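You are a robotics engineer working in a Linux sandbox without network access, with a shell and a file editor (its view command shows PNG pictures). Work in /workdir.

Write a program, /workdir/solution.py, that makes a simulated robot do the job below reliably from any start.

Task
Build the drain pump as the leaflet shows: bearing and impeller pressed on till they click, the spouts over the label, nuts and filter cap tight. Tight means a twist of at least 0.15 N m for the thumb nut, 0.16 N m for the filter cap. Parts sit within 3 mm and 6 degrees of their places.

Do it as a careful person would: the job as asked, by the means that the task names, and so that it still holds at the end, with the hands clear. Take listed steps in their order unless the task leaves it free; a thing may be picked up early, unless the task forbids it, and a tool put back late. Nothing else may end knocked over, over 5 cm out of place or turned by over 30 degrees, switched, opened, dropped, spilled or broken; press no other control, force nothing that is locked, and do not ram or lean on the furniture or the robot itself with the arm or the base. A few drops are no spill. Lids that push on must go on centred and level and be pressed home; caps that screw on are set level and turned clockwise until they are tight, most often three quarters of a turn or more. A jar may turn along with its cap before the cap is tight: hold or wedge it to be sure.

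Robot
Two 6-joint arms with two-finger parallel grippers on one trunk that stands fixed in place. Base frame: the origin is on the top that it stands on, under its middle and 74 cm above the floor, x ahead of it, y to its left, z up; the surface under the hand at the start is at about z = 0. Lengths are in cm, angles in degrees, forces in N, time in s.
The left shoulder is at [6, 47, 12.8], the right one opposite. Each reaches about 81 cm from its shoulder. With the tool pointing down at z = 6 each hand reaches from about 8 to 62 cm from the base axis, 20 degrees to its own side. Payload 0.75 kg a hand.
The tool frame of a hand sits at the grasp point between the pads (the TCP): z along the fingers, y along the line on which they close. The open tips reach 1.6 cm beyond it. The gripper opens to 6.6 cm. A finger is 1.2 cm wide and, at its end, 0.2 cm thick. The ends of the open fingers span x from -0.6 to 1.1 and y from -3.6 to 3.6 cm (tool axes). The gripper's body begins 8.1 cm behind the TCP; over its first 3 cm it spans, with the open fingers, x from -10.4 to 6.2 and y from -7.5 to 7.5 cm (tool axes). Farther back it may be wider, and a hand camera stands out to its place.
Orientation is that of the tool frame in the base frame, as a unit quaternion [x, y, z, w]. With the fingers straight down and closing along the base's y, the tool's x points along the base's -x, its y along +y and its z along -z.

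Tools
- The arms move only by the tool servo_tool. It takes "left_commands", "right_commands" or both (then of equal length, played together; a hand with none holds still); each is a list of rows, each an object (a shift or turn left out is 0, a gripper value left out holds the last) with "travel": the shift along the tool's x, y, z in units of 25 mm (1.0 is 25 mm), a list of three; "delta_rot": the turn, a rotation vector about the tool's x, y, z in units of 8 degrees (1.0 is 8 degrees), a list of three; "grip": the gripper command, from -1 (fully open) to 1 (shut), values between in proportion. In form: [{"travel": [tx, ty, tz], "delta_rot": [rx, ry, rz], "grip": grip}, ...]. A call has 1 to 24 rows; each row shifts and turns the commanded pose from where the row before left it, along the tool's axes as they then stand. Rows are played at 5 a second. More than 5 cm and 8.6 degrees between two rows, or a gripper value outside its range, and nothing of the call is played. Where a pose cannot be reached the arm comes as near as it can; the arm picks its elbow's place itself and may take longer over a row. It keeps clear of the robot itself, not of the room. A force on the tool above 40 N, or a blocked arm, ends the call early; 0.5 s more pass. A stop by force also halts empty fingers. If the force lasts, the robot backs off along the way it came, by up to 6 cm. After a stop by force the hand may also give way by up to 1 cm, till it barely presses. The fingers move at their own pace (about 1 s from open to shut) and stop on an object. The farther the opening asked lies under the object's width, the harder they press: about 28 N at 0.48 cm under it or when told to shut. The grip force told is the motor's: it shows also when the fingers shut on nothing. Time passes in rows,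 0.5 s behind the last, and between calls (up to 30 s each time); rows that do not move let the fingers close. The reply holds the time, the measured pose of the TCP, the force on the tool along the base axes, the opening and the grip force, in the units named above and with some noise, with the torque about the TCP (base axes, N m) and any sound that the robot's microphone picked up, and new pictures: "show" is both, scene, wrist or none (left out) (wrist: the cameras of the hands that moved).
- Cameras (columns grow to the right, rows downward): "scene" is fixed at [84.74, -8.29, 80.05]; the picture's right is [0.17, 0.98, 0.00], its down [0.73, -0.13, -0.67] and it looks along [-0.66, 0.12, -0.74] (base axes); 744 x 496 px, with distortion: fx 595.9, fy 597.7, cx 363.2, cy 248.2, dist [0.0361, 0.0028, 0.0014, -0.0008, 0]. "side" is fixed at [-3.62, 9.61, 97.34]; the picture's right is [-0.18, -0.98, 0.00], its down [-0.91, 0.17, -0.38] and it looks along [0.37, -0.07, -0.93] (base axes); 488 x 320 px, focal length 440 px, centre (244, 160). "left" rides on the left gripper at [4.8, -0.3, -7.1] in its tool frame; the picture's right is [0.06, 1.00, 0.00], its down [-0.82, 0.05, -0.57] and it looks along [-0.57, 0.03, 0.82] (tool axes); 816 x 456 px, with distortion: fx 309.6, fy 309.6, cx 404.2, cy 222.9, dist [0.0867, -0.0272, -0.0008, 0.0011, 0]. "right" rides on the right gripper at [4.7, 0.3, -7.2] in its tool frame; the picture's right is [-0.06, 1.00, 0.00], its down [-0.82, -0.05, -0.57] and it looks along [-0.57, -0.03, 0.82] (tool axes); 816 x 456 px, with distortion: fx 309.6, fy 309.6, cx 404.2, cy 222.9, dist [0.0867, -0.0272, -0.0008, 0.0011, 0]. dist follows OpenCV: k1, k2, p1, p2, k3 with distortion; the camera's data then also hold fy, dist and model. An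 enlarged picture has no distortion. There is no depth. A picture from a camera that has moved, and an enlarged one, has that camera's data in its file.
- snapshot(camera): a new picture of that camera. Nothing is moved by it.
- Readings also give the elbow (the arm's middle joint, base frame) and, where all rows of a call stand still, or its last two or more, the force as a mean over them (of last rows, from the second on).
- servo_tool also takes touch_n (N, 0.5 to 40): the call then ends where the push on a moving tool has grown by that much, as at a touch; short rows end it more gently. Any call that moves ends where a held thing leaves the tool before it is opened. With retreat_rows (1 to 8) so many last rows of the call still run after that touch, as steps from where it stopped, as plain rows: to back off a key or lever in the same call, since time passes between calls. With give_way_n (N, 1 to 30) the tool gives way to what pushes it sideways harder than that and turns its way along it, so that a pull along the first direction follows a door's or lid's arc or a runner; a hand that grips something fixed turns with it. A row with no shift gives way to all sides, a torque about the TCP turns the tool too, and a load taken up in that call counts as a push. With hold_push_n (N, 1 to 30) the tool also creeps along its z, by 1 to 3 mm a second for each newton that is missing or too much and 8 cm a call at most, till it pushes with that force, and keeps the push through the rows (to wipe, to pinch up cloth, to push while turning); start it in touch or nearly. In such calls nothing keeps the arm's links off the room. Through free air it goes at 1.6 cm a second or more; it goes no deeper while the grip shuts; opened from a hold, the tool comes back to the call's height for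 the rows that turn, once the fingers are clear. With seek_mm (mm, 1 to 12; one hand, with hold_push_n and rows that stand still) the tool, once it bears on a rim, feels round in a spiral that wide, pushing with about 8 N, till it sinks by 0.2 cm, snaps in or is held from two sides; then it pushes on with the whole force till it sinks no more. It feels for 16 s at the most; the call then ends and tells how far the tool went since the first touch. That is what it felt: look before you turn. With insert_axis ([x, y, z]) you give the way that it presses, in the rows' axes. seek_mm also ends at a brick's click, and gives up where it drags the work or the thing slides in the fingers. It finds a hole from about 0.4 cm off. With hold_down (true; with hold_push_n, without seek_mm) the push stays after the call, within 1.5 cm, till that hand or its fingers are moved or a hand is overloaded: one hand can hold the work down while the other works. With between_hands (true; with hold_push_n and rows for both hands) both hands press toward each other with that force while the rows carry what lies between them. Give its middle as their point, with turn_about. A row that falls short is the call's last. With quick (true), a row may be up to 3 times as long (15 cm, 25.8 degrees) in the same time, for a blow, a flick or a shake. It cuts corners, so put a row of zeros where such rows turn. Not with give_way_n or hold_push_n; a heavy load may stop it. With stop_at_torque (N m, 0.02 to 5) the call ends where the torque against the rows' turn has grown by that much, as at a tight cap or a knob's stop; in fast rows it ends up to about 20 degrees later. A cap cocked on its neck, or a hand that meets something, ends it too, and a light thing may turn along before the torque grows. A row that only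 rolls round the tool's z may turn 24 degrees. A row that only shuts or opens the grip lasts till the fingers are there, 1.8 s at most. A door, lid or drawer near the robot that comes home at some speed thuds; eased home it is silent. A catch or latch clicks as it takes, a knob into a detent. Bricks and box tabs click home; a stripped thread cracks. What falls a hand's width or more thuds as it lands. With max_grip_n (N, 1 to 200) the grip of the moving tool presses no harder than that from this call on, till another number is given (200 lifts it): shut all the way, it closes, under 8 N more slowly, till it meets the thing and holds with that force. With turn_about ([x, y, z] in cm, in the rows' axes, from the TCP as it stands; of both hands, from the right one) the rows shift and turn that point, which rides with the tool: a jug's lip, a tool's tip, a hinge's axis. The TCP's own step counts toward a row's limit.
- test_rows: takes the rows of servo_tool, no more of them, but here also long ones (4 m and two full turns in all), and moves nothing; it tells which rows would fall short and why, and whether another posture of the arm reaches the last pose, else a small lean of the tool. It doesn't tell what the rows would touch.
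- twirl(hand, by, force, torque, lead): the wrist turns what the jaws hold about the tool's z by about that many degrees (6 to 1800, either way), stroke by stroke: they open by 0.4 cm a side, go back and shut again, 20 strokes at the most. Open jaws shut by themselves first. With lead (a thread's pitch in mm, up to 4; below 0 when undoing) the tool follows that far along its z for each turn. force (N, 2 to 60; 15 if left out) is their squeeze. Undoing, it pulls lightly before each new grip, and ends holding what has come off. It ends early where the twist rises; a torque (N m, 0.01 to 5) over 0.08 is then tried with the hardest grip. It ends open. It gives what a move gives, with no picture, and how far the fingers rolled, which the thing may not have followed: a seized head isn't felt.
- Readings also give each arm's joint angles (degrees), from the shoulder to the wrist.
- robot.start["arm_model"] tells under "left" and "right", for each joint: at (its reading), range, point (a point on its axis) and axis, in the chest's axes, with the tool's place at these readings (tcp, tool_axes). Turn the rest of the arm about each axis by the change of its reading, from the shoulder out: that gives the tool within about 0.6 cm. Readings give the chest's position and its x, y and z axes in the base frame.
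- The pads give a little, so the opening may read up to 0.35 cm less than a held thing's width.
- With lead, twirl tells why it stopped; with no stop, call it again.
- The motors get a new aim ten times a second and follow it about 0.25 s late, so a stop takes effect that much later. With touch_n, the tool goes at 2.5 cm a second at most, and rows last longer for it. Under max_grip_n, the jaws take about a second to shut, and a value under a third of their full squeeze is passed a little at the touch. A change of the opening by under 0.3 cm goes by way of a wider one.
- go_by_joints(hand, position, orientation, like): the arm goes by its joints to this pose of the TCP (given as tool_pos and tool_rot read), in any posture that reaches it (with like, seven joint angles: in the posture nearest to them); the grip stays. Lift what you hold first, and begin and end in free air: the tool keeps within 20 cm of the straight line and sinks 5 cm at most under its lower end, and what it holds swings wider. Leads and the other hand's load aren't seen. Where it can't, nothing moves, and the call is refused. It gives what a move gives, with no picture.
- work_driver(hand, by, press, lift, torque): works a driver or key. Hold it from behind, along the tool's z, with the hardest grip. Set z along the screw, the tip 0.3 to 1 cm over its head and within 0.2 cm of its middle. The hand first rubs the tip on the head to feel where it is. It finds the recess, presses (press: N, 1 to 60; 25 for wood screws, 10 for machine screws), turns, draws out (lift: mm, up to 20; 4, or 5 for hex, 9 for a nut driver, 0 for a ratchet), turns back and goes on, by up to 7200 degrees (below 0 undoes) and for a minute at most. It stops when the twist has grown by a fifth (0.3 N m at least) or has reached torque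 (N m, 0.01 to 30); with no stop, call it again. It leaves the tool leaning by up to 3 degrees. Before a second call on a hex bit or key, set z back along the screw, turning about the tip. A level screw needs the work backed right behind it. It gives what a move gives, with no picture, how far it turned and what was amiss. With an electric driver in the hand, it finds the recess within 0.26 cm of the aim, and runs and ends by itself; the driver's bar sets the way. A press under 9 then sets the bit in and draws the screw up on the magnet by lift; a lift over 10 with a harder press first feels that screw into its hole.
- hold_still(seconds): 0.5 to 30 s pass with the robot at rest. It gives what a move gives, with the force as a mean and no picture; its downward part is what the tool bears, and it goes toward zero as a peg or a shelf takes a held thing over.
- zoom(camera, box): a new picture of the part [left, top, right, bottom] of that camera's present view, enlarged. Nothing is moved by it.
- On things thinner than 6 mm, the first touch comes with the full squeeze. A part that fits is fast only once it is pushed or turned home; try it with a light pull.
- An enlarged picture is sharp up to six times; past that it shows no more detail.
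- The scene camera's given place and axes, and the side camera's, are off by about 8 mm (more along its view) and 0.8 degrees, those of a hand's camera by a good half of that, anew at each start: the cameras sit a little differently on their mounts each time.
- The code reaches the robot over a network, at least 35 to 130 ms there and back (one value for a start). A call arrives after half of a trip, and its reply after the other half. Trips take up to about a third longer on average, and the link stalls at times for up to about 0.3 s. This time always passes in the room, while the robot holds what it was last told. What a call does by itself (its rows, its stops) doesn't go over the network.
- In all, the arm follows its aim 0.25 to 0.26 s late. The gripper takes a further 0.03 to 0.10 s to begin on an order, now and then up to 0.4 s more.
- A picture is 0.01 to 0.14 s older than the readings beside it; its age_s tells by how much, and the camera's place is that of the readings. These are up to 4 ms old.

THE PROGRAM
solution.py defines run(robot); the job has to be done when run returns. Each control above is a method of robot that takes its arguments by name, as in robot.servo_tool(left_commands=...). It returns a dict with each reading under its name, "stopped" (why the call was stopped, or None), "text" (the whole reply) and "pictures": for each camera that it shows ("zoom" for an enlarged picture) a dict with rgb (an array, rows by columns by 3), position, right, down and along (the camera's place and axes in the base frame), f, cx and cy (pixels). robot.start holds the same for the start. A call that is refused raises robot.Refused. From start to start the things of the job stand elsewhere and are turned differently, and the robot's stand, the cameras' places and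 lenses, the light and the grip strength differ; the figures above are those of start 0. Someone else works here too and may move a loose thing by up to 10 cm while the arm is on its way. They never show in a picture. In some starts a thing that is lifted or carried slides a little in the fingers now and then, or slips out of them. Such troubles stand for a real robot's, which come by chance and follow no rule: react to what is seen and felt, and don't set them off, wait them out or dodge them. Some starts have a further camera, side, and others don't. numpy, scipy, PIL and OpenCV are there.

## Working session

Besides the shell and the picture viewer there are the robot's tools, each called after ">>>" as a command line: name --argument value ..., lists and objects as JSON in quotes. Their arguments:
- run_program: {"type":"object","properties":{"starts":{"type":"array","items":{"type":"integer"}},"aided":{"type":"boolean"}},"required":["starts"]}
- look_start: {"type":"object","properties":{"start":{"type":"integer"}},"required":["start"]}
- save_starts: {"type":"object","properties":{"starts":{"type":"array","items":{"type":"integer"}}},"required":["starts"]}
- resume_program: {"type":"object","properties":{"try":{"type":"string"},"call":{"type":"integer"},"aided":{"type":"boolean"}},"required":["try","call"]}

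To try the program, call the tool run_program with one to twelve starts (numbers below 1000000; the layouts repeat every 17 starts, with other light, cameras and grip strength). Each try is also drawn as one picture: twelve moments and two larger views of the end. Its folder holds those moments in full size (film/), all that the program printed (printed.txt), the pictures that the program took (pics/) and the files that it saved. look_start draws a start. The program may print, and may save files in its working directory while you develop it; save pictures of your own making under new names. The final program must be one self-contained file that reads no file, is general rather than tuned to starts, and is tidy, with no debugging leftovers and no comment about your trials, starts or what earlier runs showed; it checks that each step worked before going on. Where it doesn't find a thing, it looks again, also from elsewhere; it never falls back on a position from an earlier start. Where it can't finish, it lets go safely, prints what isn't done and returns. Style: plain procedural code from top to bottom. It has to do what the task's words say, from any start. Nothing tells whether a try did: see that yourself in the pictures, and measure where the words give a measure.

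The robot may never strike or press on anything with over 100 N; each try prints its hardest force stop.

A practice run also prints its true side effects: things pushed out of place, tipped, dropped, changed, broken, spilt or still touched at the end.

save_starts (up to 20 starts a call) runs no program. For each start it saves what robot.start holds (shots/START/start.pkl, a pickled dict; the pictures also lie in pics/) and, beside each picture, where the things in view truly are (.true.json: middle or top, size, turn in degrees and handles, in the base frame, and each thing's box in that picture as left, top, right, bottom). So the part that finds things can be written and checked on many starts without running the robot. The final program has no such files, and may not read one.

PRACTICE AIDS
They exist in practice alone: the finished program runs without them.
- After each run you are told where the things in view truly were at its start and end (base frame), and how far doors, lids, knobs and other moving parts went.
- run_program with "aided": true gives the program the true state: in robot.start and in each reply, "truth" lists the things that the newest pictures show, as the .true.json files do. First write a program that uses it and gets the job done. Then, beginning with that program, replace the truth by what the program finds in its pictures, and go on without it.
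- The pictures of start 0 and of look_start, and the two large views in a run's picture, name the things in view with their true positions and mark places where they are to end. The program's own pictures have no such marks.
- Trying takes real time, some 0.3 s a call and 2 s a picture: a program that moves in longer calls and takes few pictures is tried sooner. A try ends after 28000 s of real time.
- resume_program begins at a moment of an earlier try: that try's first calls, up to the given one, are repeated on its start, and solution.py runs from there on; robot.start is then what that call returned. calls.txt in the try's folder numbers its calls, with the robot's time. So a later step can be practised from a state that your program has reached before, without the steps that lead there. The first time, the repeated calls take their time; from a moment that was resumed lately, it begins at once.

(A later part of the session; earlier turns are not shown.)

```bash
cd /workdir && cat src/f_see.py src/g_room.py
```

```text
# ---------------------------------------------------------------- measuring parts and calibrating the arms on them

BOARD_TOP = 0.9
BOARD_EDGE = 21.0
ARM_ERRORS = np.r_[1.5, 0.7, 0.7, 3.5, 2.5, 3.0, [0.5] * 3, np.radians([0.45] * 3)]


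def eye_of(arm, read_joints):
    """The camera's true pose, and the twist (point, turn, shift) that each of the arm's errors gives it."""
    tool, axes = chain(arm, read_joints + arm['errors'][:6])
    eye = tool @ nudged(arm['mount'], arm['errors'][6:])
    twists = [(point, np.radians(axis), np.zeros(3)) for point, axis in axes]
    twists += [(eye[:3, 3], np.zeros(3), axis) for axis in tool[:3, :3].T]
    twists += [(eye[:3, 3], axis, np.zeros(3)) for axis in tool[:3, :3].T]
    return tool, eye, np.array(twists)


def error_slopes(twists, place):
    """How a thing seen at this place moves with each of the arm's errors."""
    return np.c_[np.cross(twists[:, 1], place - twists[:, 0]) + twists[:, 2], twists[:, 1]].T


def move_mark(part, pose, doubt):
    """Starts a new landmark for a part that has been found, or may have moved, within doubt (cm) of a pose."""
    level = part['kind'] != 'ring' and pose[0, 3] > BOARD_EDGE and tilt(pose) < 8 and pose[2, 3] < BOARD_TOP + 2
    part['mark'], part['seat'] = {'kind': part['kind'], 'pose': pose, 'doubt': doubt, 'level': level, 'column': None}, None


def suspect(part, pose, doubt=0.5):
    """Takes a part to be near a pose until a close look has made sure of it."""
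    move_mark(part, pose, doubt)
    part['checked'] = False


def lose(part, place):
    """Forgets where a part is, but for a place at which to begin the search."""
    part['mark'], part['seat'], part['job']['hint'] = None, None, place[:2]


def carrier(part):
    """The motor for a part that is seated on it, or else the part itself."""
    return part if part['seat'] is None else part['job']['motor']


def located(part):
    return carrier(part)['mark'] is not None


def pose_of(part):
    return part['mark']['pose'] if part['seat'] is None else pose_of(part['job']['motor']) @ part['seat']


def points_of(part):
    return apply(pose_of(part), part['model']['points'][::3])


def distance(a, b):
    """The distance of two poses along the board."""
    return np.linalg.norm(a[:2, 3] - b[:2, 3])


def adjust(job):
    """Finds the arms' errors and the landmarks' poses that agree best with all sightings."""
    arms, marks = job['arms'], job['marks']
    size = 24 + 6 * len(marks)
    for round_ in range(5):
        normal, pull = np.zeros((size, size)), np.zeros(size)
        terms = [(np.arange(12) + 12 * k, np.eye(12), arm['errors'], np.diag(ARM_ERRORS ** -2.0), np.inf)
                 for k, arm in enumerate(arms)]
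        for mark in marks:
            pose, columns = mark['pose'], np.arange(6) + mark['column']
            terms.append((columns, np.eye(6), np.zeros(6), np.linalg.inv(spread(30, 30, 60, 60)), np.inf))
            if mark['level']:
                miss = np.r_[pose[2, 3] - BOARD_TOP, np.cross(UP, pose[:3, 2])[:2]]
                terms.append((columns[2:5], np.eye(3), miss, np.diag([300.0, 1e5, 1e5]), 4.0 if round_ else 400.0))
        for arm, joints, mark, seen, information in job['sightings']:
            tool, eye, twists = eye_of(arm, joints)
            slopes, axes = error_slopes(twists, (eye @ seen)[:3, 3]), np.kron(np.eye(2), eye[:3, :3])
            columns = np.arange(12) + 12 * (arm is arms[1])
            if mark is None:
                columns, slopes, miss = columns[6:], slopes[:, 6:], step_between(tool, eye @ seen)
            else:
                columns, slopes = np.r_[columns, np.arange(6) + mark['column']], np.c_[slopes, -np.eye(6)]
                miss = step_between(mark['pose'], eye @ seen)
            terms.append((columns, slopes, miss, axes @ information @ axes.T, 12.0 if round_ else 1000.0))
        for columns, slopes, miss, information, tolerance in terms:
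            weighted = slopes.T @ information / (1 + miss @ information @ miss / tolerance)
            normal[np.ix_(columns, columns)] += weighted @ slopes
            pull[columns] -= weighted @ miss
        step = np.linalg.solve(normal, pull)
        for k, arm in enumerate(arms):
            arm['errors'] = arm['errors'] + step[12 * k:12 * k + 12]
        for mark in marks:
            mark['pose'] = nudged(mark['pose'], step[mark['column']:mark['column'] + 6])
    job['covariance'] = np.linalg.inv(normal)


def note_sighting(arm, view, mark, fit):
    """Adds a fit of a landmark (or, with no mark, of the arm's own fingers) to the sightings."""
    job = arm['job']
    if mark is not None and mark['column'] is None:
        mark['column'], mark['pose'] = 24 + 6 * len(job['marks']), fit['pose']
        job['marks'].append(mark)
    ray = fit['pose'][:3, 3] - view['pose'][:3, 3]
    large = mark is None or SYMMETRY[mark['kind']] == 360
    noise = spread(0.03, 0.03, 0.25, 0.2) if large else spread(0.04, 0.04, 1, 1)
    noise[:3, :3] += (0.006 if large else 0.015) ** 2 * np.outer(ray, ray)
    information = np.linalg.inv(np.linalg.inv(fit['information'] + 1e-3 * np.eye(6)) + noise)
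    axes = np.kron(np.eye(2), view['pose'][:3, :3])
    job['sightings'].append((arm, view['joints'], mark, inverse(view['pose']) @ fit['pose'], axes.T @ information @ axes))
    adjust(job)


def doubt_about(arm, mark):
    """Covariance of where the arm's camera will find a landmark."""
    job = arm['job']
    slopes = error_slopes(eye_of(arm, joints_of(arm) - arm['errors'][:6])[2], mark['pose'][:3, 3])
    columns = np.arange(12) + 12 * (arm is job['arms'][1])
    own = spread(0.15, 0.15, 0.7, 0.7)
    if mark['column'] is None:
        own = spread(mark['doubt'], 0.15 if mark['level'] else 0.5, 0.7 if mark['level'] else 8, 5)
    else:
        columns, slopes = np.r_[columns, np.arange(6) + mark['column']], np.c_[slopes, -np.eye(6)]
    return own + slopes @ job['covariance'][np.ix_(columns, columns)] @ slopes.T


def hand_view(arm, picture):
    """A picture of the hand's camera, with the calibrated pose of the camera and the fingers as a screen."""
    view = make_view(picture)
    view['joints'] = solve_joints(arm, view['pose'] @ inverse(arm['mount']))
    view['tool'], view['pose'], _ = eye_of(arm, view['joints'])
    view['screens'] = [(finger_screen(reading(arm, 'finger_gap')), view['tool'])]
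    return view


def zoom_on(job, camera, lens, points, margin):
    """An enlarged picture of the points with a margin (cm) round them."""
    plain = (np.clip(project(lens, points), 0, lens['size']) - lens['centre']) / lens['f']
    squares = (plain ** 2).sum(axis=1, keepdims=True)
    pixels = lens['centre'] + lens['f'] * plain * (1 + lens['bulge'][0] * squares + lens['bulge'][1] * squares ** 2)
    border = margin * lens['f'] / np.linalg.norm(points.mean(axis=0) - lens['pose'][:3, 3])
    low, high = np.maximum(pixels.min(axis=0) - border, 0), np.minimum(pixels.max(axis=0) + border, lens['size'])
    half = lens['size'] * np.clip(((high - low) / lens['size']).max(), 1 / 5, 0.9) / 2
    middle = np.clip((low + high) / 2, half, lens['size'] - half)
    frame = [int(round(value)) for value in (*(middle - half), *(middle + half))]
    return call(job, 'zoom', camera=camera, box=frame)['pictures']['zoom']


def hand_lens(arm, tool):
    """The hand camera's data with the tool at a pose."""
    return arm['lens'] | {'pose': tool @ nudged(arm['mount'], arm['errors'][6:])}


def close_up(arm, points, margin):
    return hand_view(arm, zoom_on(arm['job'], arm['name'], hand_lens(arm, tool_pose(arm)), points, margin))


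def calibrate_fingers(arm):
    """Finds the camera's place on the hand from where it shows the fingers."""
    for gap in (2.4, 5.5):
        model = finger_outline(set_gap(arm, gap))
        view = close_up(arm, apply(tool_pose(arm), [TIP + (0, 3.6, 0), TIP - (0, 3.6, 0)]), 1.8)
        view['screens'] = []
        fit = search(model, [view['tool'] @ shift(z=z) for z in (0, -0.6, 0.6)], spread(0.6, 0.6, 0.6, 0.6), view, 1.6)
        trace('fingers', view, [(model, fit['pose'])], fit)  # DEV
        if fit['score'] > 0.6:
            note_sighting(arm, view, None, fit)


def resting_parts(job):
    return [part for part in job['parts'] if located(part) and all(arm['held'] is not carrier(part) for arm in job['arms'])]


def screens_near(job, part):
    """The models and poses of the other things that may hide some of a part."""
    screens = [(arm['held']['model'], tool_pose(arm) @ arm['hold']) for arm in job['arms'] if arm['held']]
    return screens + [(other['model'], pose_of(other)) for other in resting_parts(job)
                      if other is not part and distance(pose_of(other), pose_of(part)) < 14]


def flipped(model, pose):
    """The pose turned end for end about the middle of the model's widest section."""
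    radii = np.hypot(*model['points'][:, :2].T)
    heights = model['points'][radii > 0.9 * radii.max(), 2]
    return pose @ shift(z=heights.min() + heights.max()) @ turn('x', 180)


def nearest_twin(kind, pose, reference):
    """Of the poses in which a part looks the same, the one turned least from the reference."""
    if kind in ('ring', 'collar') and tilt(pose) > 90:
        pose = flipped(MODELS[kind], pose)
    angle = heading(pose[:3, :3].T @ reference[:3, 0])
    return pose @ turn('z', angle - (wrapped(angle, SYMMETRY[kind]) if SYMMETRY[kind] else 0))


def leaning(model, pose, angle):
    """A pose of a model, and the same leant about its middle in six directions."""
    middle = shift(*middle_of(model))
    return [pose] + [pose @ middle @ turn('z', way) @ turn('y', angle) @ turn('z', -way) @ inverse(middle)
                     for way in range(0, 360, 60)]


def look(arm, part):
    """Measures a part from where the hand stands; gives the proof of its being near where it was expected, or else 0."""
    kind, mark, model = part['kind'], part['mark'], part['model']
    covariance, screens = doubt_about(arm, mark), screens_near(arm['job'], part)
    slack = float(np.clip(2.8 * np.sqrt(np.linalg.eigvalsh(covariance[:3, :3])[-1]), 0.6, 8))
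    unsure = np.degrees(np.sqrt(covariance[3, 3] + covariance[4, 4])) > 3
    spins = [0]
    if mark['column'] is None and SYMMETRY[kind] and mark['doubt'] > 0.3:
        widest = 5 * int(np.ceil(3 * mark['doubt']))
        spins = range(-widest, widest + 1, 5) if SYMMETRY[kind] == 360 else range(0, SYMMETRY[kind], 6)
    guesses = [mark['pose'] @ turn('z', spin) for spin in spins] + (leaning(model, mark['pose'], 7) if unsure else [])
    view = close_up(arm, points_of(part), 0.7 * slack + 0.3)
    fits = [fit for fit in matches(model, guesses, covariance, view, slack, screens)
            if slack < 2.5 or has_colour(kind, fit['pose'], view)]
    if fits and (slack > 2.5 or unsure or not part['checked']):
        rough = max(fits, key=lambda fit: fit['proof'])
        trace('rough ' + kind, view, [(model, rough['pose'])], rough, mark['pose'])  # DEV
        rivals = [rough['pose']] + [flipped(model, rough['pose'])] * (not part['checked'] and SYMMETRY[kind] < 360)
        view = close_up(arm, np.vstack([apply(pose, model['points']) for pose in rivals]), 0.8)
        fits = [search(model, leaning(model, pose, 4)[:7 if unsure else 1], covariance, view, 0.8, screens) for pose in rivals]
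        log('   rivals', *[float(fit['proof']) for fit in fits])  # DEV
        fits.sort(key=lambda fit: -fit['proof'])
    trace(kind, view, [(model, fit['pose']) for fit in fits[:1]], *((fits[0], mark['pose']) if fits else ()))  # DEV
    if not fits or fits[0]['score'] < (0.3 if 45 < tilt(mark['pose']) < 135 else 0.42) or fits[0]['proof'] < 0.15:
        return 0.0
    fit = fits[0] | {'pose': nearest_twin(kind, fits[0]['pose'], mark['pose'])}
    if mark['column'] is None or distance(fit['pose'], mark['pose']) > slack or tilt(inverse(mark['pose']) @ fit['pose']) > 20:
        move_mark(part, fit['pose'], 0.3)
    note_sighting(arm, view, part['mark'], fit)
    return fit['proof']


def look_afresh(arm, part, doubts=(0.3, 2.0)):
    """Measures a part that may have shifted, ever more widely; a part that isn't there counts as lost."""
    for doubt in doubts:
        move_mark(part, pose_of(part), doubt)
        if look(arm, part):
            return True
    lose(part, pose_of(part)[:3, 3])
    return False


def look_at_held(arm):
    """Measures how the part sits in the fingers; tells whether it was found there."""
    model = arm['held']['model']
    view = close_up(arm, apply(tool_pose(arm) @ arm['hold'], model['points']), 0.7)
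    for slack, angles in ((0.5, (0, -5, 5)), (0.95, range(-24, 25, 6))):
        guesses = [view['tool'] @ shift(*TIP) @ turn('y', angle) @ shift(*-TIP) @ arm['hold'] for angle in angles]
        fit = search(model, guesses, spread(0.3, 0.3, 4, 4), view, slack)
        trace('held ' + arm['held']['kind'], view, [(model, fit['pose'])], fit, view['tool'] @ arm['hold'])  # DEV
        if fit['score'] > 0.4 and fit['count'] > 40:
            arm['hold'] = inverse(view['tool']) @ fit['pose']
            return True
    return False


def look_at_fitted(arm, part, doubt=0.08):
    """Measures a part on the pump near its seat; gives its pose in the seat's frame, or None."""
    kind, model = part['kind'], part['model']
    expected, screens = pose_of(part), screens_near(arm['job'], part)
    view = close_up(arm, apply(expected, model['points']), 1.6)
    spins = range(0, SYMMETRY[kind], 15) if 0 < SYMMETRY[kind] < 360 else [0]
    near = [expected @ shift(z=rise) @ turn('z', spin) for rise in (0, 0.6, 1.4) for spin in spins]
    far = [pose for rise in (0.3, 1.6, 4) for spin in spins
           for pose in leaning(model, expected @ shift(z=rise) @ turn('z', spin), 8)]
    for guesses, covariance, slack in ((near, spread(doubt, 0.6, 2, 6), 0.7), (far, spread(0.3, 0.8, 6, 6), 0.95)):
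        fit = search(model, guesses, covariance, view, slack, screens)
        trace('fitted ' + kind, view, [(model, fit['pose'])], fit, expected)  # DEV
        if fit['score'] > (0.4 if fit['count'] > 200 else 0.45) and fit['count'] > 25:
            return inverse(expected) @ fit['pose']
    return None


# ---------------------------------------------------------------- keeping clear of things

# The robot's pole and the bases of its arms, each as x, y, heights and the radii at those heights.
COLUMNS = [(0, 0, (6, 8, 11, 13, 44), (5.2, 4.0, 4.0, 2.7, 2.7))] + [(6, y, (8, 10, 16, 20), (9.0, 7.5, 7.5, 2.0)) for y in (-47, 47)]
TRUNK = np.array([apply(shift(x, y) @ turn('z', angle), (np.interp(z, heights, radii), 0, z))
                  for x, y, heights, radii in COLUMNS for angle in range(0, 360, 15) for z in range(0, heights[-1] + 1, 2)])
NOTHING = np.zeros((0, 3))
LEAFLET_FOOT, LEAFLET_FACE = np.array([48.0, 0.0, BOARD_TOP]), unit([-1, 0, 0.73])
HAND_BODY = [box((2, 6.8), (-2, 2), (-10, -5.8)), box((-4, 3.2), (-8, 8), (-10.8, -7.4)),
             box((-11, -3), (-2.8, 2.8), (-14.2, -8.6)), box((-4.6, 4.6), (-4.6, 4.6), (-25, -10))]


def hand_blocks(gap, model=None, hold=None):
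    """Convex blocks round the hand and the part that it holds, in the tool frame."""
    blocks = HAND_BODY + [block(finger_corners(gap, side, 0) + finger_corners(gap, side, 6.3)) for side in (-1, 1)]
    blocks.append(box((-2.9, 2.4), (-gap / 2 - 3.2, gap / 2 + 3.2), (-8, -4.5)))
    if model is not None:
        blocks.append(box(*np.c_[model['points'].min(axis=0), model['points'].max(axis=0)], hold))
    return blocks


def obstacles(job, spared=None):
    """Points on all resting parts but the spared one and those that it carries."""
    return np.vstack([NOTHING] + [points_of(part) for part in resting_parts(job) if carrier(part) is not spared])


def clearance(blocks, pose, points):
    """About how far the blocks stay from the points and the robot's trunk."""
    points = np.vstack([TRUNK, points])
    local = apply(inverse(pose), points[np.linalg.norm(points - pose[:3, 3], axis=1) < 28])
    return min((local @ piece['planes'][:, :3].T + piece['planes'][:, 3]).max(axis=1).min(initial=9) for piece in blocks)


def lowest(blocks, pose, direction=UP):
    return (apply(pose, np.vstack([piece['corners'] for piece in blocks])) @ direction).min()


def strain(arm, pose, blocks=HAND_BODY, points=NOTHING, floor=BOARD_TOP):
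    """How awkward a pose of the tool is, and how near to things and to the leaflet; infinite where it can't be taken."""
    if not reaches(arm, pose) or lowest(blocks, pose) < floor - 0.25:
        return np.inf
    room, joints = clearance(blocks, pose, points), solve_joints(arm, pose)
    if room < 0.05:
        return np.inf
    return (1 / min(room + 0.3, 2.0) + 2 * max(LEAFLET_FOOT @ LEAFLET_FACE - lowest(blocks, pose, LEAFLET_FACE), 0)
            + (joints[5] / 150) ** 2 + (joints[3] / 70) ** 2 + (max(30 - joints[4], 0) / 15) ** 2
            + max((48 - joints[2]) / 12, (joints[2] - 145) / 8, 0) ** 2)


def stretch(arm, pose):
    """How far out from its shoulder an arm has to go to be over a pose."""
    return np.linalg.norm(pose[:2, 3] - arm['shoulder'][:2])


def within_reach(arm, pose):
    """The pose drawn toward the middle of the arm's range until the arm reaches it."""
    outward = (pose[:3, 3] - arm['shoulder']) * (1, 1, 0)
    for length in np.arange(0, 16, 0.5) * np.sign(38 - np.linalg.norm(outward)):
        if reaches(arm, shift(*unit(outward) * length) @ pose):
            return shift(*unit(outward) * length) @ pose
    return pose


def lift_needed(blocks, pose, points, margin):
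    """How far the blocks must be raised from a pose to pass over the points with a margin."""
    local, lift = apply(inverse(pose), points[np.linalg.norm(points - pose[:3, 3], axis=1) < 28]), -np.inf
    for piece in blocks:
        normals, offsets = piece['planes'][:, :3], piece['planes'][:, 3]
        rate = normals @ pose[2, :3] + 1e-9
        crossing = (margin - local @ normals.T - offsets) / rate
        enter, leave = crossing[:, rate < 0].max(axis=1), crossing[:, rate > 0].min(axis=1)
        lift = (-enter[enter < leave]).max(initial=lift)
    return lift


def still_holds(arm):
    """Whether a part is in the fingers; one that has left them counts as lost, and the hand rises clear of it."""
    if arm['held'] and reading(arm, 'finger_gap') < 0.15:
        lose(arm['held'], tool_pose(arm)[:3, 3])
        arm['held'] = None
        move(arm, within_reach(arm, shift(z=5) @ tool_pose(arm)), pace=1.5, rest=1)
    return bool(arm['held'])


def travel(arm, goal, pace=3.0, **options):
    """Goes to a pose in an arc that is as high as the things on the way call for; a held part is carried low."""
    start, goal, joints, points = tool_pose(arm), within_reach(arm, goal), joints_of(arm), obstacles(arm['job'])
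    blocks = hand_blocks(max(reading(arm, 'finger_gap'), options.get('gap', 0)), arm['held'] and arm['held']['model'], arm['hold'])
    fine, coarse = ([start] + [chain(arm, angles)[0] for angles in path_through(arm, [goal], step, joints)] for step in (1.0, pace))
    floor, lower_end = BOARD_TOP + (2.0 if arm['held'] else 5.0), min(start[2, 3], goal[2, 3])
    margin = 2.8 if arm['held'] is arm['job']['motor'] else 1.5
    tops = np.array([start[:3, 3], goal[:3, 3]] + [
        pose[:3, 3] + UP * max(lift_needed(blocks, pose, points, margin), floor - lowest(blocks, pose)) for pose in fine])
    arc = []
    for pose in coarse:
        heights = tops[:, 2] - np.maximum(np.linalg.norm(tops[:, :2] - pose[:2, 3], axis=1) - pace, 0)
        arc.append(within_reach(arm, shift(z=heights.max(initial=lower_end if arm['held'] else pose[2, 3]) - pose[2, 3]) @ pose))
    path = path_through(arm, arc[:1], pace, joints) if arc[0][2, 3] > start[2, 3] + 0.3 else []
    path += [solve_joints(arm, pose) for pose in arc[1:]]
    path += path_through(arm, [goal], pace, path[-1]) if arc[-1][2, 3] > goal[2, 3] + 0.1 else []
    drive(arm, path, rest=1, **options)
    still_holds(arm)


def park(arm):
    """Takes the hand to its own side, clear of the work and of the other hand."""
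    for _ in range(2):
        if abs(tool_pose(arm)[1, 3]) < 38 or tool_pose(arm)[2, 3] < 15:
            travel(arm, shift(32, np.copysign(44, arm['shoulder'][1]), 22) @ DOWN, pace=4.5)


def make_way(arm):
    for other in arm['job']['arms']:
        if other is not arm:
            park(other)
```

```bash
cd /workdir && cat src/h_find.py src/i_hand.py
```

```text
# ---------------------------------------------------------------- finding the parts

KIT = ('motor', 'housing', 'ring', 'filter', 'impeller', 'bearing', 'cap', 'collar', 'rotor', 'nut', 'nut', 'nut')
# The least proof that may be a part; the dark rotor shows poorly in the hand's shadow.
FAIR_PROOF = dict.fromkeys(MODELS, 0.42) | {'motor': 0.38, 'pump': 0.38, 'rotor': 0.36, 'nut': 0.46, 'cap': 0.47}
PLAIN_PROOF = 0.62
# The tilts at which a part may rest, each with the number of directions to try.
POSTURES = STANDING, LYING, LEANING = {0: 1}, {90: 48, 180: 1}, {20: 10, 40: 18, 62: 24, 80: 30}


def stances(kind, place, tilts):
    """The poses in which a part may rest at a place with these tilts; a large part may also stand astride the board's edge."""
    spins = [turn('z', spin) for spin in range(0, SYMMETRY[kind] or 1, 6 if SYMMETRY[kind] == 360 else 15)]
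    if tilts is STANDING:
        return [shift(*place) @ shift(z=0.4 * (kind == 'ring')) @ spin for spin in spins]
    if SYMMETRY[kind] == 360 and (tilts is LYING or kind != 'housing'):
        return [shift(*place) @ turn('y', -9 if tilts is LYING else -5) @ spin for spin in spins]
    if kind == 'housing':
        tilts, spins = {20: 8, 40: 12, 62: 15, 85: 18, 115: 15, 150: 9, 180: 1}, spins[::5]
    poses = [turn('z', 360 * k / ways) @ turn('y', angle) @ spin @ shift(*-middle_of(MODELS[kind]))
             for angle, ways in tilts.items() for k in range(ways) for spin in spins[::1 if kind == 'housing' else 3]]
    return [shift(*place) @ shift(z=-apply(pose, MODELS[kind]['points'])[:, 2].min()) @ pose for pose in poses]


def girth(part):
    return np.hypot(*part['model']['points'][:, :2].T).mean()


def centre_of(part, pose=None):
    return apply(pose_of(part) if pose is None else pose, middle_of(part['model']))


def vacant(part, pose):
    """Whether a part could rest at a pose: short of the leaflet, not in or under another part, nor where grips found nothing."""
    middle = centre_of(part, pose)
    for other in resting_parts(part['job']):
        place, above = apply(inverse(pose_of(other)), [middle, middle + 50 * UP])
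        near = other is not part['job']['motor'] and np.linalg.norm(middle - centre_of(other)) < 0.9 * (girth(part) + girth(other))
        if carrier(other) is not part and (near or hides(other['model'], above, place[None])[0]):
            return False
    empty_grips = sum(np.linalg.norm(middle - place) < 1.5 for place in part['job']['empty'])
    return empty_grips < 3 and -5 < middle[0] < (LEAFLET_FOOT[0] + 1.5 if abs(middle[1]) < 25 else 58)


def could_be(part, view, pose):
    """Whether a view may show a part at a pose: its colour is there, the place is vacant, and no known part is taken for it."""
    eye = view['pose'][:3, 3]
    alike = [eye + 2 * (centre_of(other) - eye) for other in resting_parts(part['job'])
             if other['checked'] and other['kind'] != 'collar' and 0.6 < girth(other) / girth(part) < 1.7 and girth(part) < 1]
    covers = hides(part['model'], apply(inverse(pose), eye), apply(inverse(pose), np.reshape(alike, (-1, 3)))).any()
    return not covers and has_colour(part['kind'], pose, view) and vacant(part, pose)


def missing(job, kinds=MODELS):
    return [part for part in job['parts'] if part['kind'] in kinds and part['mark'] is None and part['seat'] is None]


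def adopt_leads(job):
    """Takes each missing part, for the time being, to be at the best lead that there is for its kind."""
    for part in missing(job):
        leads = job['leads'].get(part['kind'], [])
        while leads and not located(part):
            pose, doubt = leads.pop(0)
            if vacant(part, pose):
                suspect(part, pose, doubt)


def merit(fit):
    """A fit's proof, less a little if the part would have to lean on something."""
    return fit['proof'] - 0.06 * (abs(wrapped(tilt(fit['pose']), 90)) > 12)


def sightings_of(part, view, place, slack, tilts):
    """Likely fits of a part within slack (cm) of a place; a tipped one is fitted again, more finely, where it seems to be."""
    kind, model, likely = part['kind'], part['model'], partial(could_be, part, view)
    covariance = spread(5, 0.3, 2, 5) if tilts is STANDING else spread(5, 0.5, 10, 10)
    fits, middles = matches(model, stances(kind, place, tilts), covariance, view, slack, (), 5 if tilts is STANDING else 20, likely), []
    for fit in () if tilts is STANDING else sorted(fits, key=merit, reverse=True):
        middle = np.r_[centre_of(part, fit['pose'])[:2], place[2]]
        if fit['proof'] > 0.2 and len(middles) < 3 and all(np.linalg.norm(middle - other) > 2 * girth(part) for other in middles):
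            middles.append(middle)
            spun = [fit['pose'] @ turn('z', spin) for spin in range(0, SYMMETRY[kind], 6)]
            others = [] if SYMMETRY[kind] == 360 else stances(kind, middle, tilts) + [flipped(model, fit['pose'])]
            fits += matches(model, spun + others, covariance, view, 1.5, (), 12, likely)
    fits = [fit | {'view': view} for fit in fits]  # DEV
    return [fit for fit in fits if merit(fit) > FAIR_PROOF[kind] and likely(fit['pose'])]


def distinct(fits, apart):
    """The best of the fits at each place, the best first."""
    kept = []
    for fit in sorted(fits, key=merit, reverse=True):
        kept += [fit] * all(distance(fit['pose'], other['pose']) > apart for other in kept)
    return kept


def recognise(job, views, slack, doubt, postures):
    """Gathers leads to the missing parts within slack (cm) of the places that the (view, place) pairs show."""
    for kind in dict.fromkeys(part['kind'] for part in missing(job)):
        parts, fits = missing(job, [kind]), []
        for tilts in [STANDING] if kind == 'collar' else postures:
            for view, place in views:
                if sum(merit(fit) > (0.5 if kind == 'housing' else 0.66) for fit in fits) < len(parts):
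                    fits = distinct(fits + sightings_of(parts[0], view, place, slack, tilts), 3 * girth(parts[0]))
        for fit in fits[:len(parts) + 2]: trace('lead ' + kind, fit['view'], [(parts[0]['model'], fit['pose'])], fit)  # DEV
        job['leads'][kind] = [(fit['pose'], doubt) for fit in fits[:len(parts) + 2]]
        adopt_leads(job)


def board_place(x, y):
    """A place on the board, or between its height and the table's where the board may already have ended."""
    return np.array([x, y, BOARD_TOP if x > BOARD_EDGE else 0.6])


def patch_round(place, half, heights=(-1, 6)):
    return place + [(x, y, z) for x in (-half, 0, half) for y in (-half, 0, half) for z in heights]


def share_seen(arm, tool, points):
    """The share of the points that the hand's camera has in plain view from a pose of the tool."""
    lens = hand_lens(arm, tool)
    eye, middle = lens['pose'][:3, 3], shift(*points.mean(axis=0))
    screens = [(finger_screen(reading(arm, 'finger_gap') if arm['held'] else 6.6), tool)]
    screens += [(arm['held']['model'], tool @ arm['hold'])] if arm['held'] else []
    screens += [(part['model'], pose_of(part)) for part in resting_parts(arm['job'])
                if SYMMETRY[part['kind']] >= 180 and 2.5 < distance(pose_of(part), middle) < 14]
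    seen = in_view(lens, points, 8) & (unit(eye - points)[:, 2] > 0.55)
    for screen, place in screens:
        seen &= ~hides(screen, apply(inverse(place), eye), apply(inverse(place), points))
    return seen.mean()


def visit(job, points, arm=None):
    """Takes a hand to a new vantage from which its camera shows the points; gives that arm."""
    middle = points.mean(axis=0)
    arm = arm or min(job['arms'], key=lambda arm: np.linalg.norm(middle - arm['shoulder']) + 12 * bool(arm['held'])
                     + 0.2 * np.linalg.norm(middle - tool_pose(arm)[:3, 3]))
    make_way(arm)
    blocks, others, start = hand_blocks(6.6, arm['held'] and arm['held']['model'], arm['hold']), obstacles(job), tool_pose(arm)
    poses = [shift(*middle[:2], 17 + 0.3 * middle[2]) @ turn('z', way) @ shift(x=-back) @ DOWN
             for way in range(0, 360, 20) for back in (12, 7)]
    costs = [strain(arm, pose, blocks, others) + distance(pose, start) / 80 + 2 * (distance(pose, start) < 6) for pose in poses]
    best = min(np.argsort(costs)[:12], key=lambda k: costs[k] - 4 * share_seen(arm, poses[k], points))
    if costs[best] < np.inf:
        travel(arm, poses[best], **{} if arm['held'] else {'gap': 6.6})
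    return arm


def confirm(arm, part):
    """Looks at a part; its place is sure once it shows plainly, or fairly and just as it did before."""
    before, doubt = pose_of(part), part['mark']['doubt']
    proof = look(arm, part) * vacant(part, pose_of(part))
    steady = (np.linalg.norm(centre_of(part) - centre_of(part, before)) < 0.4 + 2 * doubt
              and tilt(inverse(before) @ pose_of(part)) < 12)
    part['checked'] |= proof > (FAIR_PROOF[part['kind']] if steady else PLAIN_PROOF)


def reconsider(arm, part):
    """Tries every stance of a part round the place where it was thought to be; tells whether one of them fits."""
    place, foot = board_place(*centre_of(part)[:2]), points_of(part)[:, 2].min()
    place[2] = foot if foot > 4 else place[2]
    view = close_up(arm, points_of(part), 3)
    fits = [fit for tilts in POSTURES for fit in sightings_of(part, view, place, 4, tilts)]
    for fit in sorted(fits, key=merit)[-1:]: trace('anew ' + part['kind'], view, [(part['model'], fit['pose'])], fit)  # DEV
    if fits:
        suspect(part, max(fits, key=merit)['pose'], 0.4)
    return bool(fits)


def follow_up(job):
    """Looks closely, from other sides, at each part whose place isn't sure yet, and forgets those that aren't there."""
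    while part := next((part for part in resting_parts(job) if not part['checked'] and part['kind'] != 'collar'), None):
        for attempt in range(3):
            arm = visit(job, points_of(part))
            for other in resting_parts(job):
                if other['seat'] is None and share_seen(arm, tool_pose(arm), points_of(other)) > (0.4 if other is part else 0.85):
                    confirm(arm, other)
            if part['checked'] or attempt == 2 or not reconsider(arm, part):
                break
        if not part['checked']:
            lose(part, pose_of(part)[:3, 3])
            adopt_leads(job)
    job['leads'] = {}


def scan_scene(job, postures):
    """Looks for the missing parts in enlarged pictures of the fixed camera."""
    places = [board_place(x, y) for y in (0, -20, 20, -40, 40) for x in (38, 18)]
    recognise(job, [(make_view(zoom_on(job, 'scene', job['scene'], patch_round(place, 10), 2)), place) for place in places],
              12, 1.4, postures)
    follow_up(job)


def scan_places(job, places):
    """Looks for the missing parts with a hand's camera, at the first place and at all others in view; gives the rest."""
    arm = visit(job, patch_round(places[0], 5, [1]))
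    shown = [k == 0 or share_seen(arm, tool_pose(arm), patch_round(place, 5, [1])) > 0.85 for k, place in enumerate(places)]
    views = [(close_up(arm, patch_round(place, 5), 1.5), place) for place, show in zip(places, shown) if show]
    for view, place in views: trace('cell %d %d %d' % tuple(place), view, [])  # DEV
    recognise(job, views, 6.5, 0.4, POSTURES)
    follow_up(job)
    return [place for place, show in zip(places, shown) if not show]


def sweep(job, hint):
    """Searches for the missing parts from a place outward, until all are found or every place has been seen."""
    places = [board_place(x, y) for x in (13, 23, 33, 43) for y in range(-45, 46, 10) if x > 20 or abs(y) < 40]
    places.append(board_place(*hint))
    if located(job['motor']) and np.linalg.norm(pose_of(job['motor'])[:2, 3] - hint) < 9:
        places.append(apply(pose_of(job['motor']), (0, 0, 8.1 if job['motor']['kind'] == 'pump' else 4.6)))
    places.sort(key=lambda place: np.linalg.norm(place[:2] - hint))
    for visits in range(len(places)):
        if visits == 2 and missing(job, GRIPS):
            scan_scene(job, POSTURES)
        if places and missing(job, GRIPS):
            places = scan_places(job, places)


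def find(job, wanted):
    """Makes sure of the parts' places, searching for any that was just lost and for the wanted ones.

    Before the last search all loose parts are forgotten, in case a wanted one has been taken for another.
    """
    follow_up(job)
    if job['hint'] is not None:
        sweep(job, job['hint'])
    if not all(map(located, wanted)):
        sweep(job, np.array([33, 8]))
    if not all(map(located, wanted)):
        for part in resting_parts(job):
            if part is not job['motor'] and part['seat'] is None:
                lose(part, np.array([18, -8]))
        sweep(job, np.array([18, -8]))
    job['hint'] = None
    for part in wanted:
        if not located(part):
            raise RuntimeError(f"the {part['kind']} is nowhere to be seen")


# ---------------------------------------------------------------- picking parts up and putting them down

ANY_TURN = range(0, 360, 15)
ACROSS_SPOUTS = [side + extra for side in (90, 270) for extra in range(-30, 31, 15)]


def make_grip(height, depth, width, opening, turns=ANY_TURN):
    """The fingers meet a part at a height on its axis, where it is so wide, and reach past that by depth."""
    return {'height': height, 'depth': depth, 'width': width, 'opening': opening, 'turns': turns}


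GRIPS = {'motor': make_grip(5.1, 0.35, 5.4, 6.6, range(30, 360, 60)),
         'rotor': make_grip(5.6, 0.4, 0.6, 2.5),
         'bearing': make_grip(0.8, 0.3, 2.75, 4.2),
         'impeller': make_grip(1.0, 0.4, 1.55, 3.2, range(45, 360, 90)),
         'ring': make_grip(0.25, 0.3, 6.2, 6.6),
         'housing': make_grip(6.5, 0.5, 5.0, 6.6, ACROSS_SPOUTS),
         'pump': make_grip(11.06, 0.5, 5.0, 6.6, ACROSS_SPOUTS),
         'nut': make_grip(1.0, 0.35, 2.18, 3.8),
         'filter': make_grip(4.5, 0.4, 0.48, 2.5, (0, 180)),
         'cap': make_grip(1.8, 0.5, 5.8, 6.6)}
SIDE_GRIPS = {'rotor': make_grip(2.6, 0.6, 1.9, 3.6),
              'impeller': make_grip(0.3, 0.4, 3.4, 5.0),
              'housing': make_grip(7.0, 0.4, 5.0, 6.6),
              'filter': make_grip(2.7, 0.8, 3.8, 5.6, range(0, 360, 10))}
# The tilts at which a part is put down: standing if the hand can do that, or else on its side or on its head.
RESTING_TILTS = (0, 12, -12, 22, -22, 90, -90, 100, -100, 180)


def grasp_pose(grip, spin, lean):
    """The tool's pose in the part's frame."""
    return shift(z=grip['height']) @ turn('z', spin) @ DOWN @ turn('y', lean) @ shift(-TIP[0], 0, grip['depth'] - TIP[2])


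def grasps(part, leans, grip):
    """The ways to take a part as (strain, arm, grip, pose of the tool on the part), the easiest first."""
    job, options = part['job'], []
    points, blocks = obstacles(job, part), hand_blocks(grip['opening'])
    floor = points_of(part)[:, 2].min()
    for lean in leans:
        for spin in grip['turns']:
            grasp = grasp_pose(grip, spin, lean)
            pose = pose_of(part) @ grasp
            if tilt(pose) > 125 and abs(pose[2, 1]) < 0.35:
                repeats = sum(distance(pose, other) < 2 and np.linalg.norm(step_between(pose, other)[3:]) < 0.45 for other in job['tried'])
                extra = (lean / 30) ** 2 + ((180 - tilt(pose)) / 30) ** 2 + 4 * abs(pose[2, 1]) + 2 * repeats
                options += [(strain(arm, pose, blocks, points, floor) + extra, arm, grip, grasp) for arm in job['arms']
                            if reaches(arm, shift(z=2.5) @ pose) and strain(arm, pose @ shift(z=-2.5), blocks, points) < np.inf]
    return sorted((option for option in options if option[0] < np.inf), key=lambda option: option[0])


def height_over(arm, pose):
    return tool_pose(arm)[2, 3] - pose[2, 3]


def line_up(arm, point, mouth):
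    """Brings a point of the tool just over where it is at the mouth, a pose of the tool; gives that place."""
    move(arm, shift(z=0.6) @ mouth, pace=1.2, rest=1)
    settle(arm, shift(z=0.6) @ mouth)
    trim(arm, point, apply(mouth, point), 0.07)
    tell(arm, 'trimmed %s' % apply(mouth, point))  # DEV
    return apply(mouth, point)


def thread_in(arm, point, mouth, goal):
    """Goes through a narrow place, the mouth, toward the goal (both poses of the tool)."""
    height = line_up(arm, point, mouth)[2]
    path = [lowered(arm, joints_of(arm), point, height + rise) for rise in (0.2, -0.1, -0.3)]
    drive(arm, path + path_through(arm, [goal], 0.5, path[-1]), rest=1)


def sink(arm, point, height, **options):
    """Lowers a point of the tool to a height by the shoulder alone, so that it doesn't skid if it meets something."""
    joints = joints_of(arm)
    start = apply(chain(arm, joints)[0], point)[2]
    heights = np.linspace(start, height, int(abs(start - height) / 0.4) + 2)[1:]
    drive(arm, [lowered(arm, joints, point, height) for height in heights], rest=1, **options)


def descend(arm, goal):
    """Goes straight to a pose and corrects what the joints' friction leaves over, unless something is in the way."""
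    move(arm, goal, pace=1.0, rest=1)
    if height_over(arm, goal) < 0.6:
        settle(arm, goal, 0.2, 2)


def back_off(arm, length):
    """Draws the hand back along its fingers, and on if what was left of a push keeps it short."""
    goal = within_reach(arm, tool_pose(arm) @ shift(z=-length))
    move(arm, goal, pace=1.2, rest=1)
    settle(arm, goal, 0.8, 2)


def pick_up(part, arm, grip, grasp):
    """Takes a part and lifts it; tells whether it is in the fingers."""
    make_way(arm)
    planned = pose_of(part) @ grasp
    part['job']['tried'].append(planned)
    travel(arm, planned @ shift(z=-4.5), gap=grip['opening'])
    if not look(arm, part) and not look_afresh(arm, part, [2.0]):
        return False
    goal = pose_of(part) @ grasp
    if distance(goal, planned) > 1.5 or np.linalg.norm(step_between(planned, goal)[3:]) > 0.2:
        return False
    if grip['opening'] - grip['width'] < 1:
        top = min(part['model']['points'][:, 2].max() - grip['height'], 1.0) + grip['depth']
        thread_in(arm, TIP, goal @ shift(z=-top), goal)
    else:
        move(arm, goal @ shift(z=-2), pace=1.5)
        descend(arm, goal)
    tell(arm, 'down %s' % apply(goal, TIP)); truth(arm['job'], part['kind'])  # DEV
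    if height_over(arm, goal) > 0.8 or not max(grip['width'] - 0.45, 0.15) < set_gap(arm, 0) < grip['width'] + 0.25:
        tell(arm, 'MISSED')  # DEV
        part['job']['empty'] += [centre_of(part)] * (reading(arm, 'finger_gap') < 0.15)
        set_gap(arm, grip['opening'])
        back_off(arm, 4)
        suspect(part, pose_of(part))
        return False
    tell(arm, 'shut')  # DEV
    arm['held'], arm['hold'] = part, inverse(tool_pose(arm)) @ pose_of(part)
    arm['hold'][1, 3] -= apply(arm['hold'], (0, 0, grip['height']))[1]
    move(arm, within_reach(arm, shift(z=2.4) @ tool_pose(arm)), pace=1.5, rest=1)
    return still_holds(arm)


def let_go(arm, length=3.5):
    """Opens the fingers while easing off any push, and draws them back."""
    pose = tool_pose(arm)
    drive(arm, [joints_of(arm)], gap=reading(arm, 'finger_gap') + 0.9, rest=2)
    arm['held'] = None
    back_off(arm, length - height_over(arm, pose))


def set_down_pose(arm, part, hold, spots, angles):
    """The tool's pose that best puts a held part on one of the spots, tilted by the first of the angles that allows it."""
    points, blocks = obstacles(arm['job'], part), hand_blocks(GRIPS[part['kind']]['opening'])
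    spots = [spot for spot in spots if stretch(arm, spot) < 56]
    for angle in (angle for angle in angles if tilt(inverse(hold) @ turn('y', angle)) > 115):
        for spot in spots[:3] + spots[3:60:6]:
            poses = []
            for spin in [0] if part is arm['job']['motor'] else range(0, 360, 20):
                pose = spot @ turn('z', spin) @ inverse(hold) @ turn('y', angle)
                poses.append(shift(z=BOARD_TOP - apply(pose @ hold, part['model']['points'])[:, 2].min()) @ pose)
            costs = [strain(arm, pose, blocks, points) + strain(arm, shift(z=3) @ pose, blocks, points) for pose in poses]
            if min(costs) < np.inf:
                return poses[int(np.argmin(costs))]
    return None


def set_down(arm, spots):
    """Puts the held part down on one of the spots."""
    part = arm['held']
    look_at_held(arm)
    goal = set_down_pose(arm, part, arm['hold'], spots, RESTING_TILTS)
    if goal is None:
        goal = tool_pose(arm)
    travel(arm, shift(z=2.2) @ goal)
    if not still_holds(arm):
        return
    look_at_held(arm)
    bottom = apply(goal @ arm['hold'], part['model']['points'])[:, 2].min()
    goal = shift(z=BOARD_TOP - bottom - 0.1) @ goal
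    move(arm, goal, pace=0.8, rest=1)
    if height_over(arm, goal) > 0.3:
        move(arm, goal, rest=1)
    tell(arm, 'set down')  # DEV
    pose = tool_pose(arm) @ arm['hold']
    let_go(arm, 4.5)
    suspect(part, swung(shift(z=BOARD_TOP - pose[2, 3]) @ pose, pose[:3, 2], UP) if tilt(pose) < 45 else pose)


def free_spots(part, site):
    """Places on the board where a part is clear of the others and of the pump's site, the best first."""
    job, radius = part['job'], np.hypot(*part['model']['points'][:, :2].T).max()
    points, options = np.vstack([obstacles(job, part), job['rack']]), []
    for spot in (shift(x, y, BOARD_TOP) for x in np.arange(22.5, 41, 2.5) for y in np.arange(-37.5, 38, 2.5)):
        room = min(np.linalg.norm(points[:, :2] - spot[:2, 3], axis=1).min(), distance(spot, site) - 11) - radius
        if room > 0.8 and 20 < min(stretch(arm, spot) for arm in job['arms']) < 52:
            options.append((8 / min(room, 7) + distance(spot, pose_of(part)) / 25, spot))
    return [spot for _, spot in sorted(options, key=lambda option: option[0])]


def relocate(part, spots):
    """Tries to take a part and put it on one of the spots, as nearly upright as it can; tells whether there is a way."""
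    kind, fallen = part['kind'], tilt(pose_of(part)) > 45
    grips = [GRIPS[kind], SIDE_GRIPS.get(kind, GRIPS[kind])][::-1 if fallen else 1]
    leans = (0, -10, 10) if SYMMETRY[kind] == 360 and not fallen else range(-180, 180, 10)
    options = grasps(part, leans, grips[0]) or grasps(part, leans, grips[1])
    for angle in RESTING_TILTS:
        for _, arm, grip, grasp in options[:16]:
            if set_down_pose(arm, part, inverse(grasp), spots, [angle]) is not None:
                log('RELOCATE', part['kind'], arm['name'], _, 'lean', 180 - tilt(grasp), 'tool tilt', 180 - tilt(pose_of(part) @ grasp), 'to', angle)  # DEV
                if pick_up(part, arm, grip, grasp):
                    set_down(arm, spots)
                return True
    return False


def workable(job, pose, spare):
    """Whether both arms reach over the motor and its posts at a pose, with so much room to spare."""
    places = [(pose, 20.0)] + [(pose @ post, 14.0) for post in POSTS]
    return tilt(pose) < 2 and all(place[0, 3] > 18 + spare / 2 and reaches(arm, shift(*place[:2, 3], height + spare) @ DOWN)
                                  for arm in job['arms'] for place, height in places)


def in_the_way(part, site):
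    """Whether a loose part is too near the motor's foot plate at a site, or will be under the housing's spouts."""
    plate, points = MODELS['motor']['solids'][0]['planes'], apply(inverse(site), points_of(part))
    plate = plate[np.abs(plate[:, 2]) < 0.5]
    return carrier(part) is not part['job']['motor'] and (
        (points @ plate[:, :3].T + plate[:, 3]).max(axis=1).min() < (0.9 if part['kind'] == 'collar' else 2.0)
        or part['kind'] in ('nut', 'filter', 'cap') and np.hypot(*points[:, :2].T).min() < 9.3)


def place_motor(job, stuck=()):
    """Stands the motor level where both arms reach it, clear of the stuck parts, after moving other parts off that site."""
    motor = job['motor']
    sites = [shift(x, y, BOARD_TOP) @ turn('z', spin) for x in (23, 24.5, 26) for y in (-3, -1.5, 0, 1.5, 3) for spin in ANY_TURN]
    sites = [site for site in sites if workable(job, site, 0.0 if stuck else 2.0) and not any(in_the_way(part, site) for part in stuck)]
    for _ in range(14):
        find(job, [motor])
        settled = tilt(pose_of(motor)) < 2 and not any(located(part) and in_the_way(part, pose_of(motor)) for part in stuck)
        if not sites or settled and (stuck or workable(job, pose_of(motor), 0.0)):
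            return
        ways = grasps(motor, (0, -10, 10), GRIPS[motor['kind']])[:6]
        costs = [sum(9 if part['kind'] in ('collar', 'ring') else 1 for part in resting_parts(job) if in_the_way(part, site))
                 + distance(site, shift(23.5)) / 4 + np.linalg.norm(step_between(pose_of(motor), site)[3:]) / 8
                 + 20 * all(strain(arm, site @ grasp) == np.inf for _, arm, _, grasp in ways) for site in sites]
        site = sites[int(np.argmin(costs))]
        blockers = [part for part in resting_parts(job) if in_the_way(part, site) and part['kind'] != 'collar']
        log('SITE', site[:2, 3], heading(site[:3, 0]), len(sites), [part['kind'] for part in blockers])  # DEV
        if not (relocate(blockers[0], free_spots(blockers[0], site)) if blockers else relocate(motor, [site])):
            sites = [other for other in sites if other is not site and not any(in_the_way(part, other) for part in blockers[:1])]


def clear_round(part):
    """Moves the nearest thing that can be moved away from a part that the fingers can't get at."""
    job, place = part['job'], centre_of(part)[:2]
    motor, fitted = job['motor'], [other['kind'] for other in job['parts'] if other['seat'] is not None]
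    gaps = [(np.linalg.norm(points_of(other)[:, :2] - place, axis=1).min(), other) for other in resting_parts(job)
            if other is not part and other['seat'] is None and other['kind'] != 'collar']
    for gap, other in sorted(gaps, key=lambda entry: entry[0]):
        if gap < 6 and other is motor and ('nut' in fitted if motor['kind'] == 'pump' else 'ring' not in fitted):
            return place_motor(job, [part])
        if gap < 6 and other is not motor and relocate(other, free_spots(other, pose_of(motor))):
            return None
    raise RuntimeError(f"there is no way to take the {part['kind']}")
```

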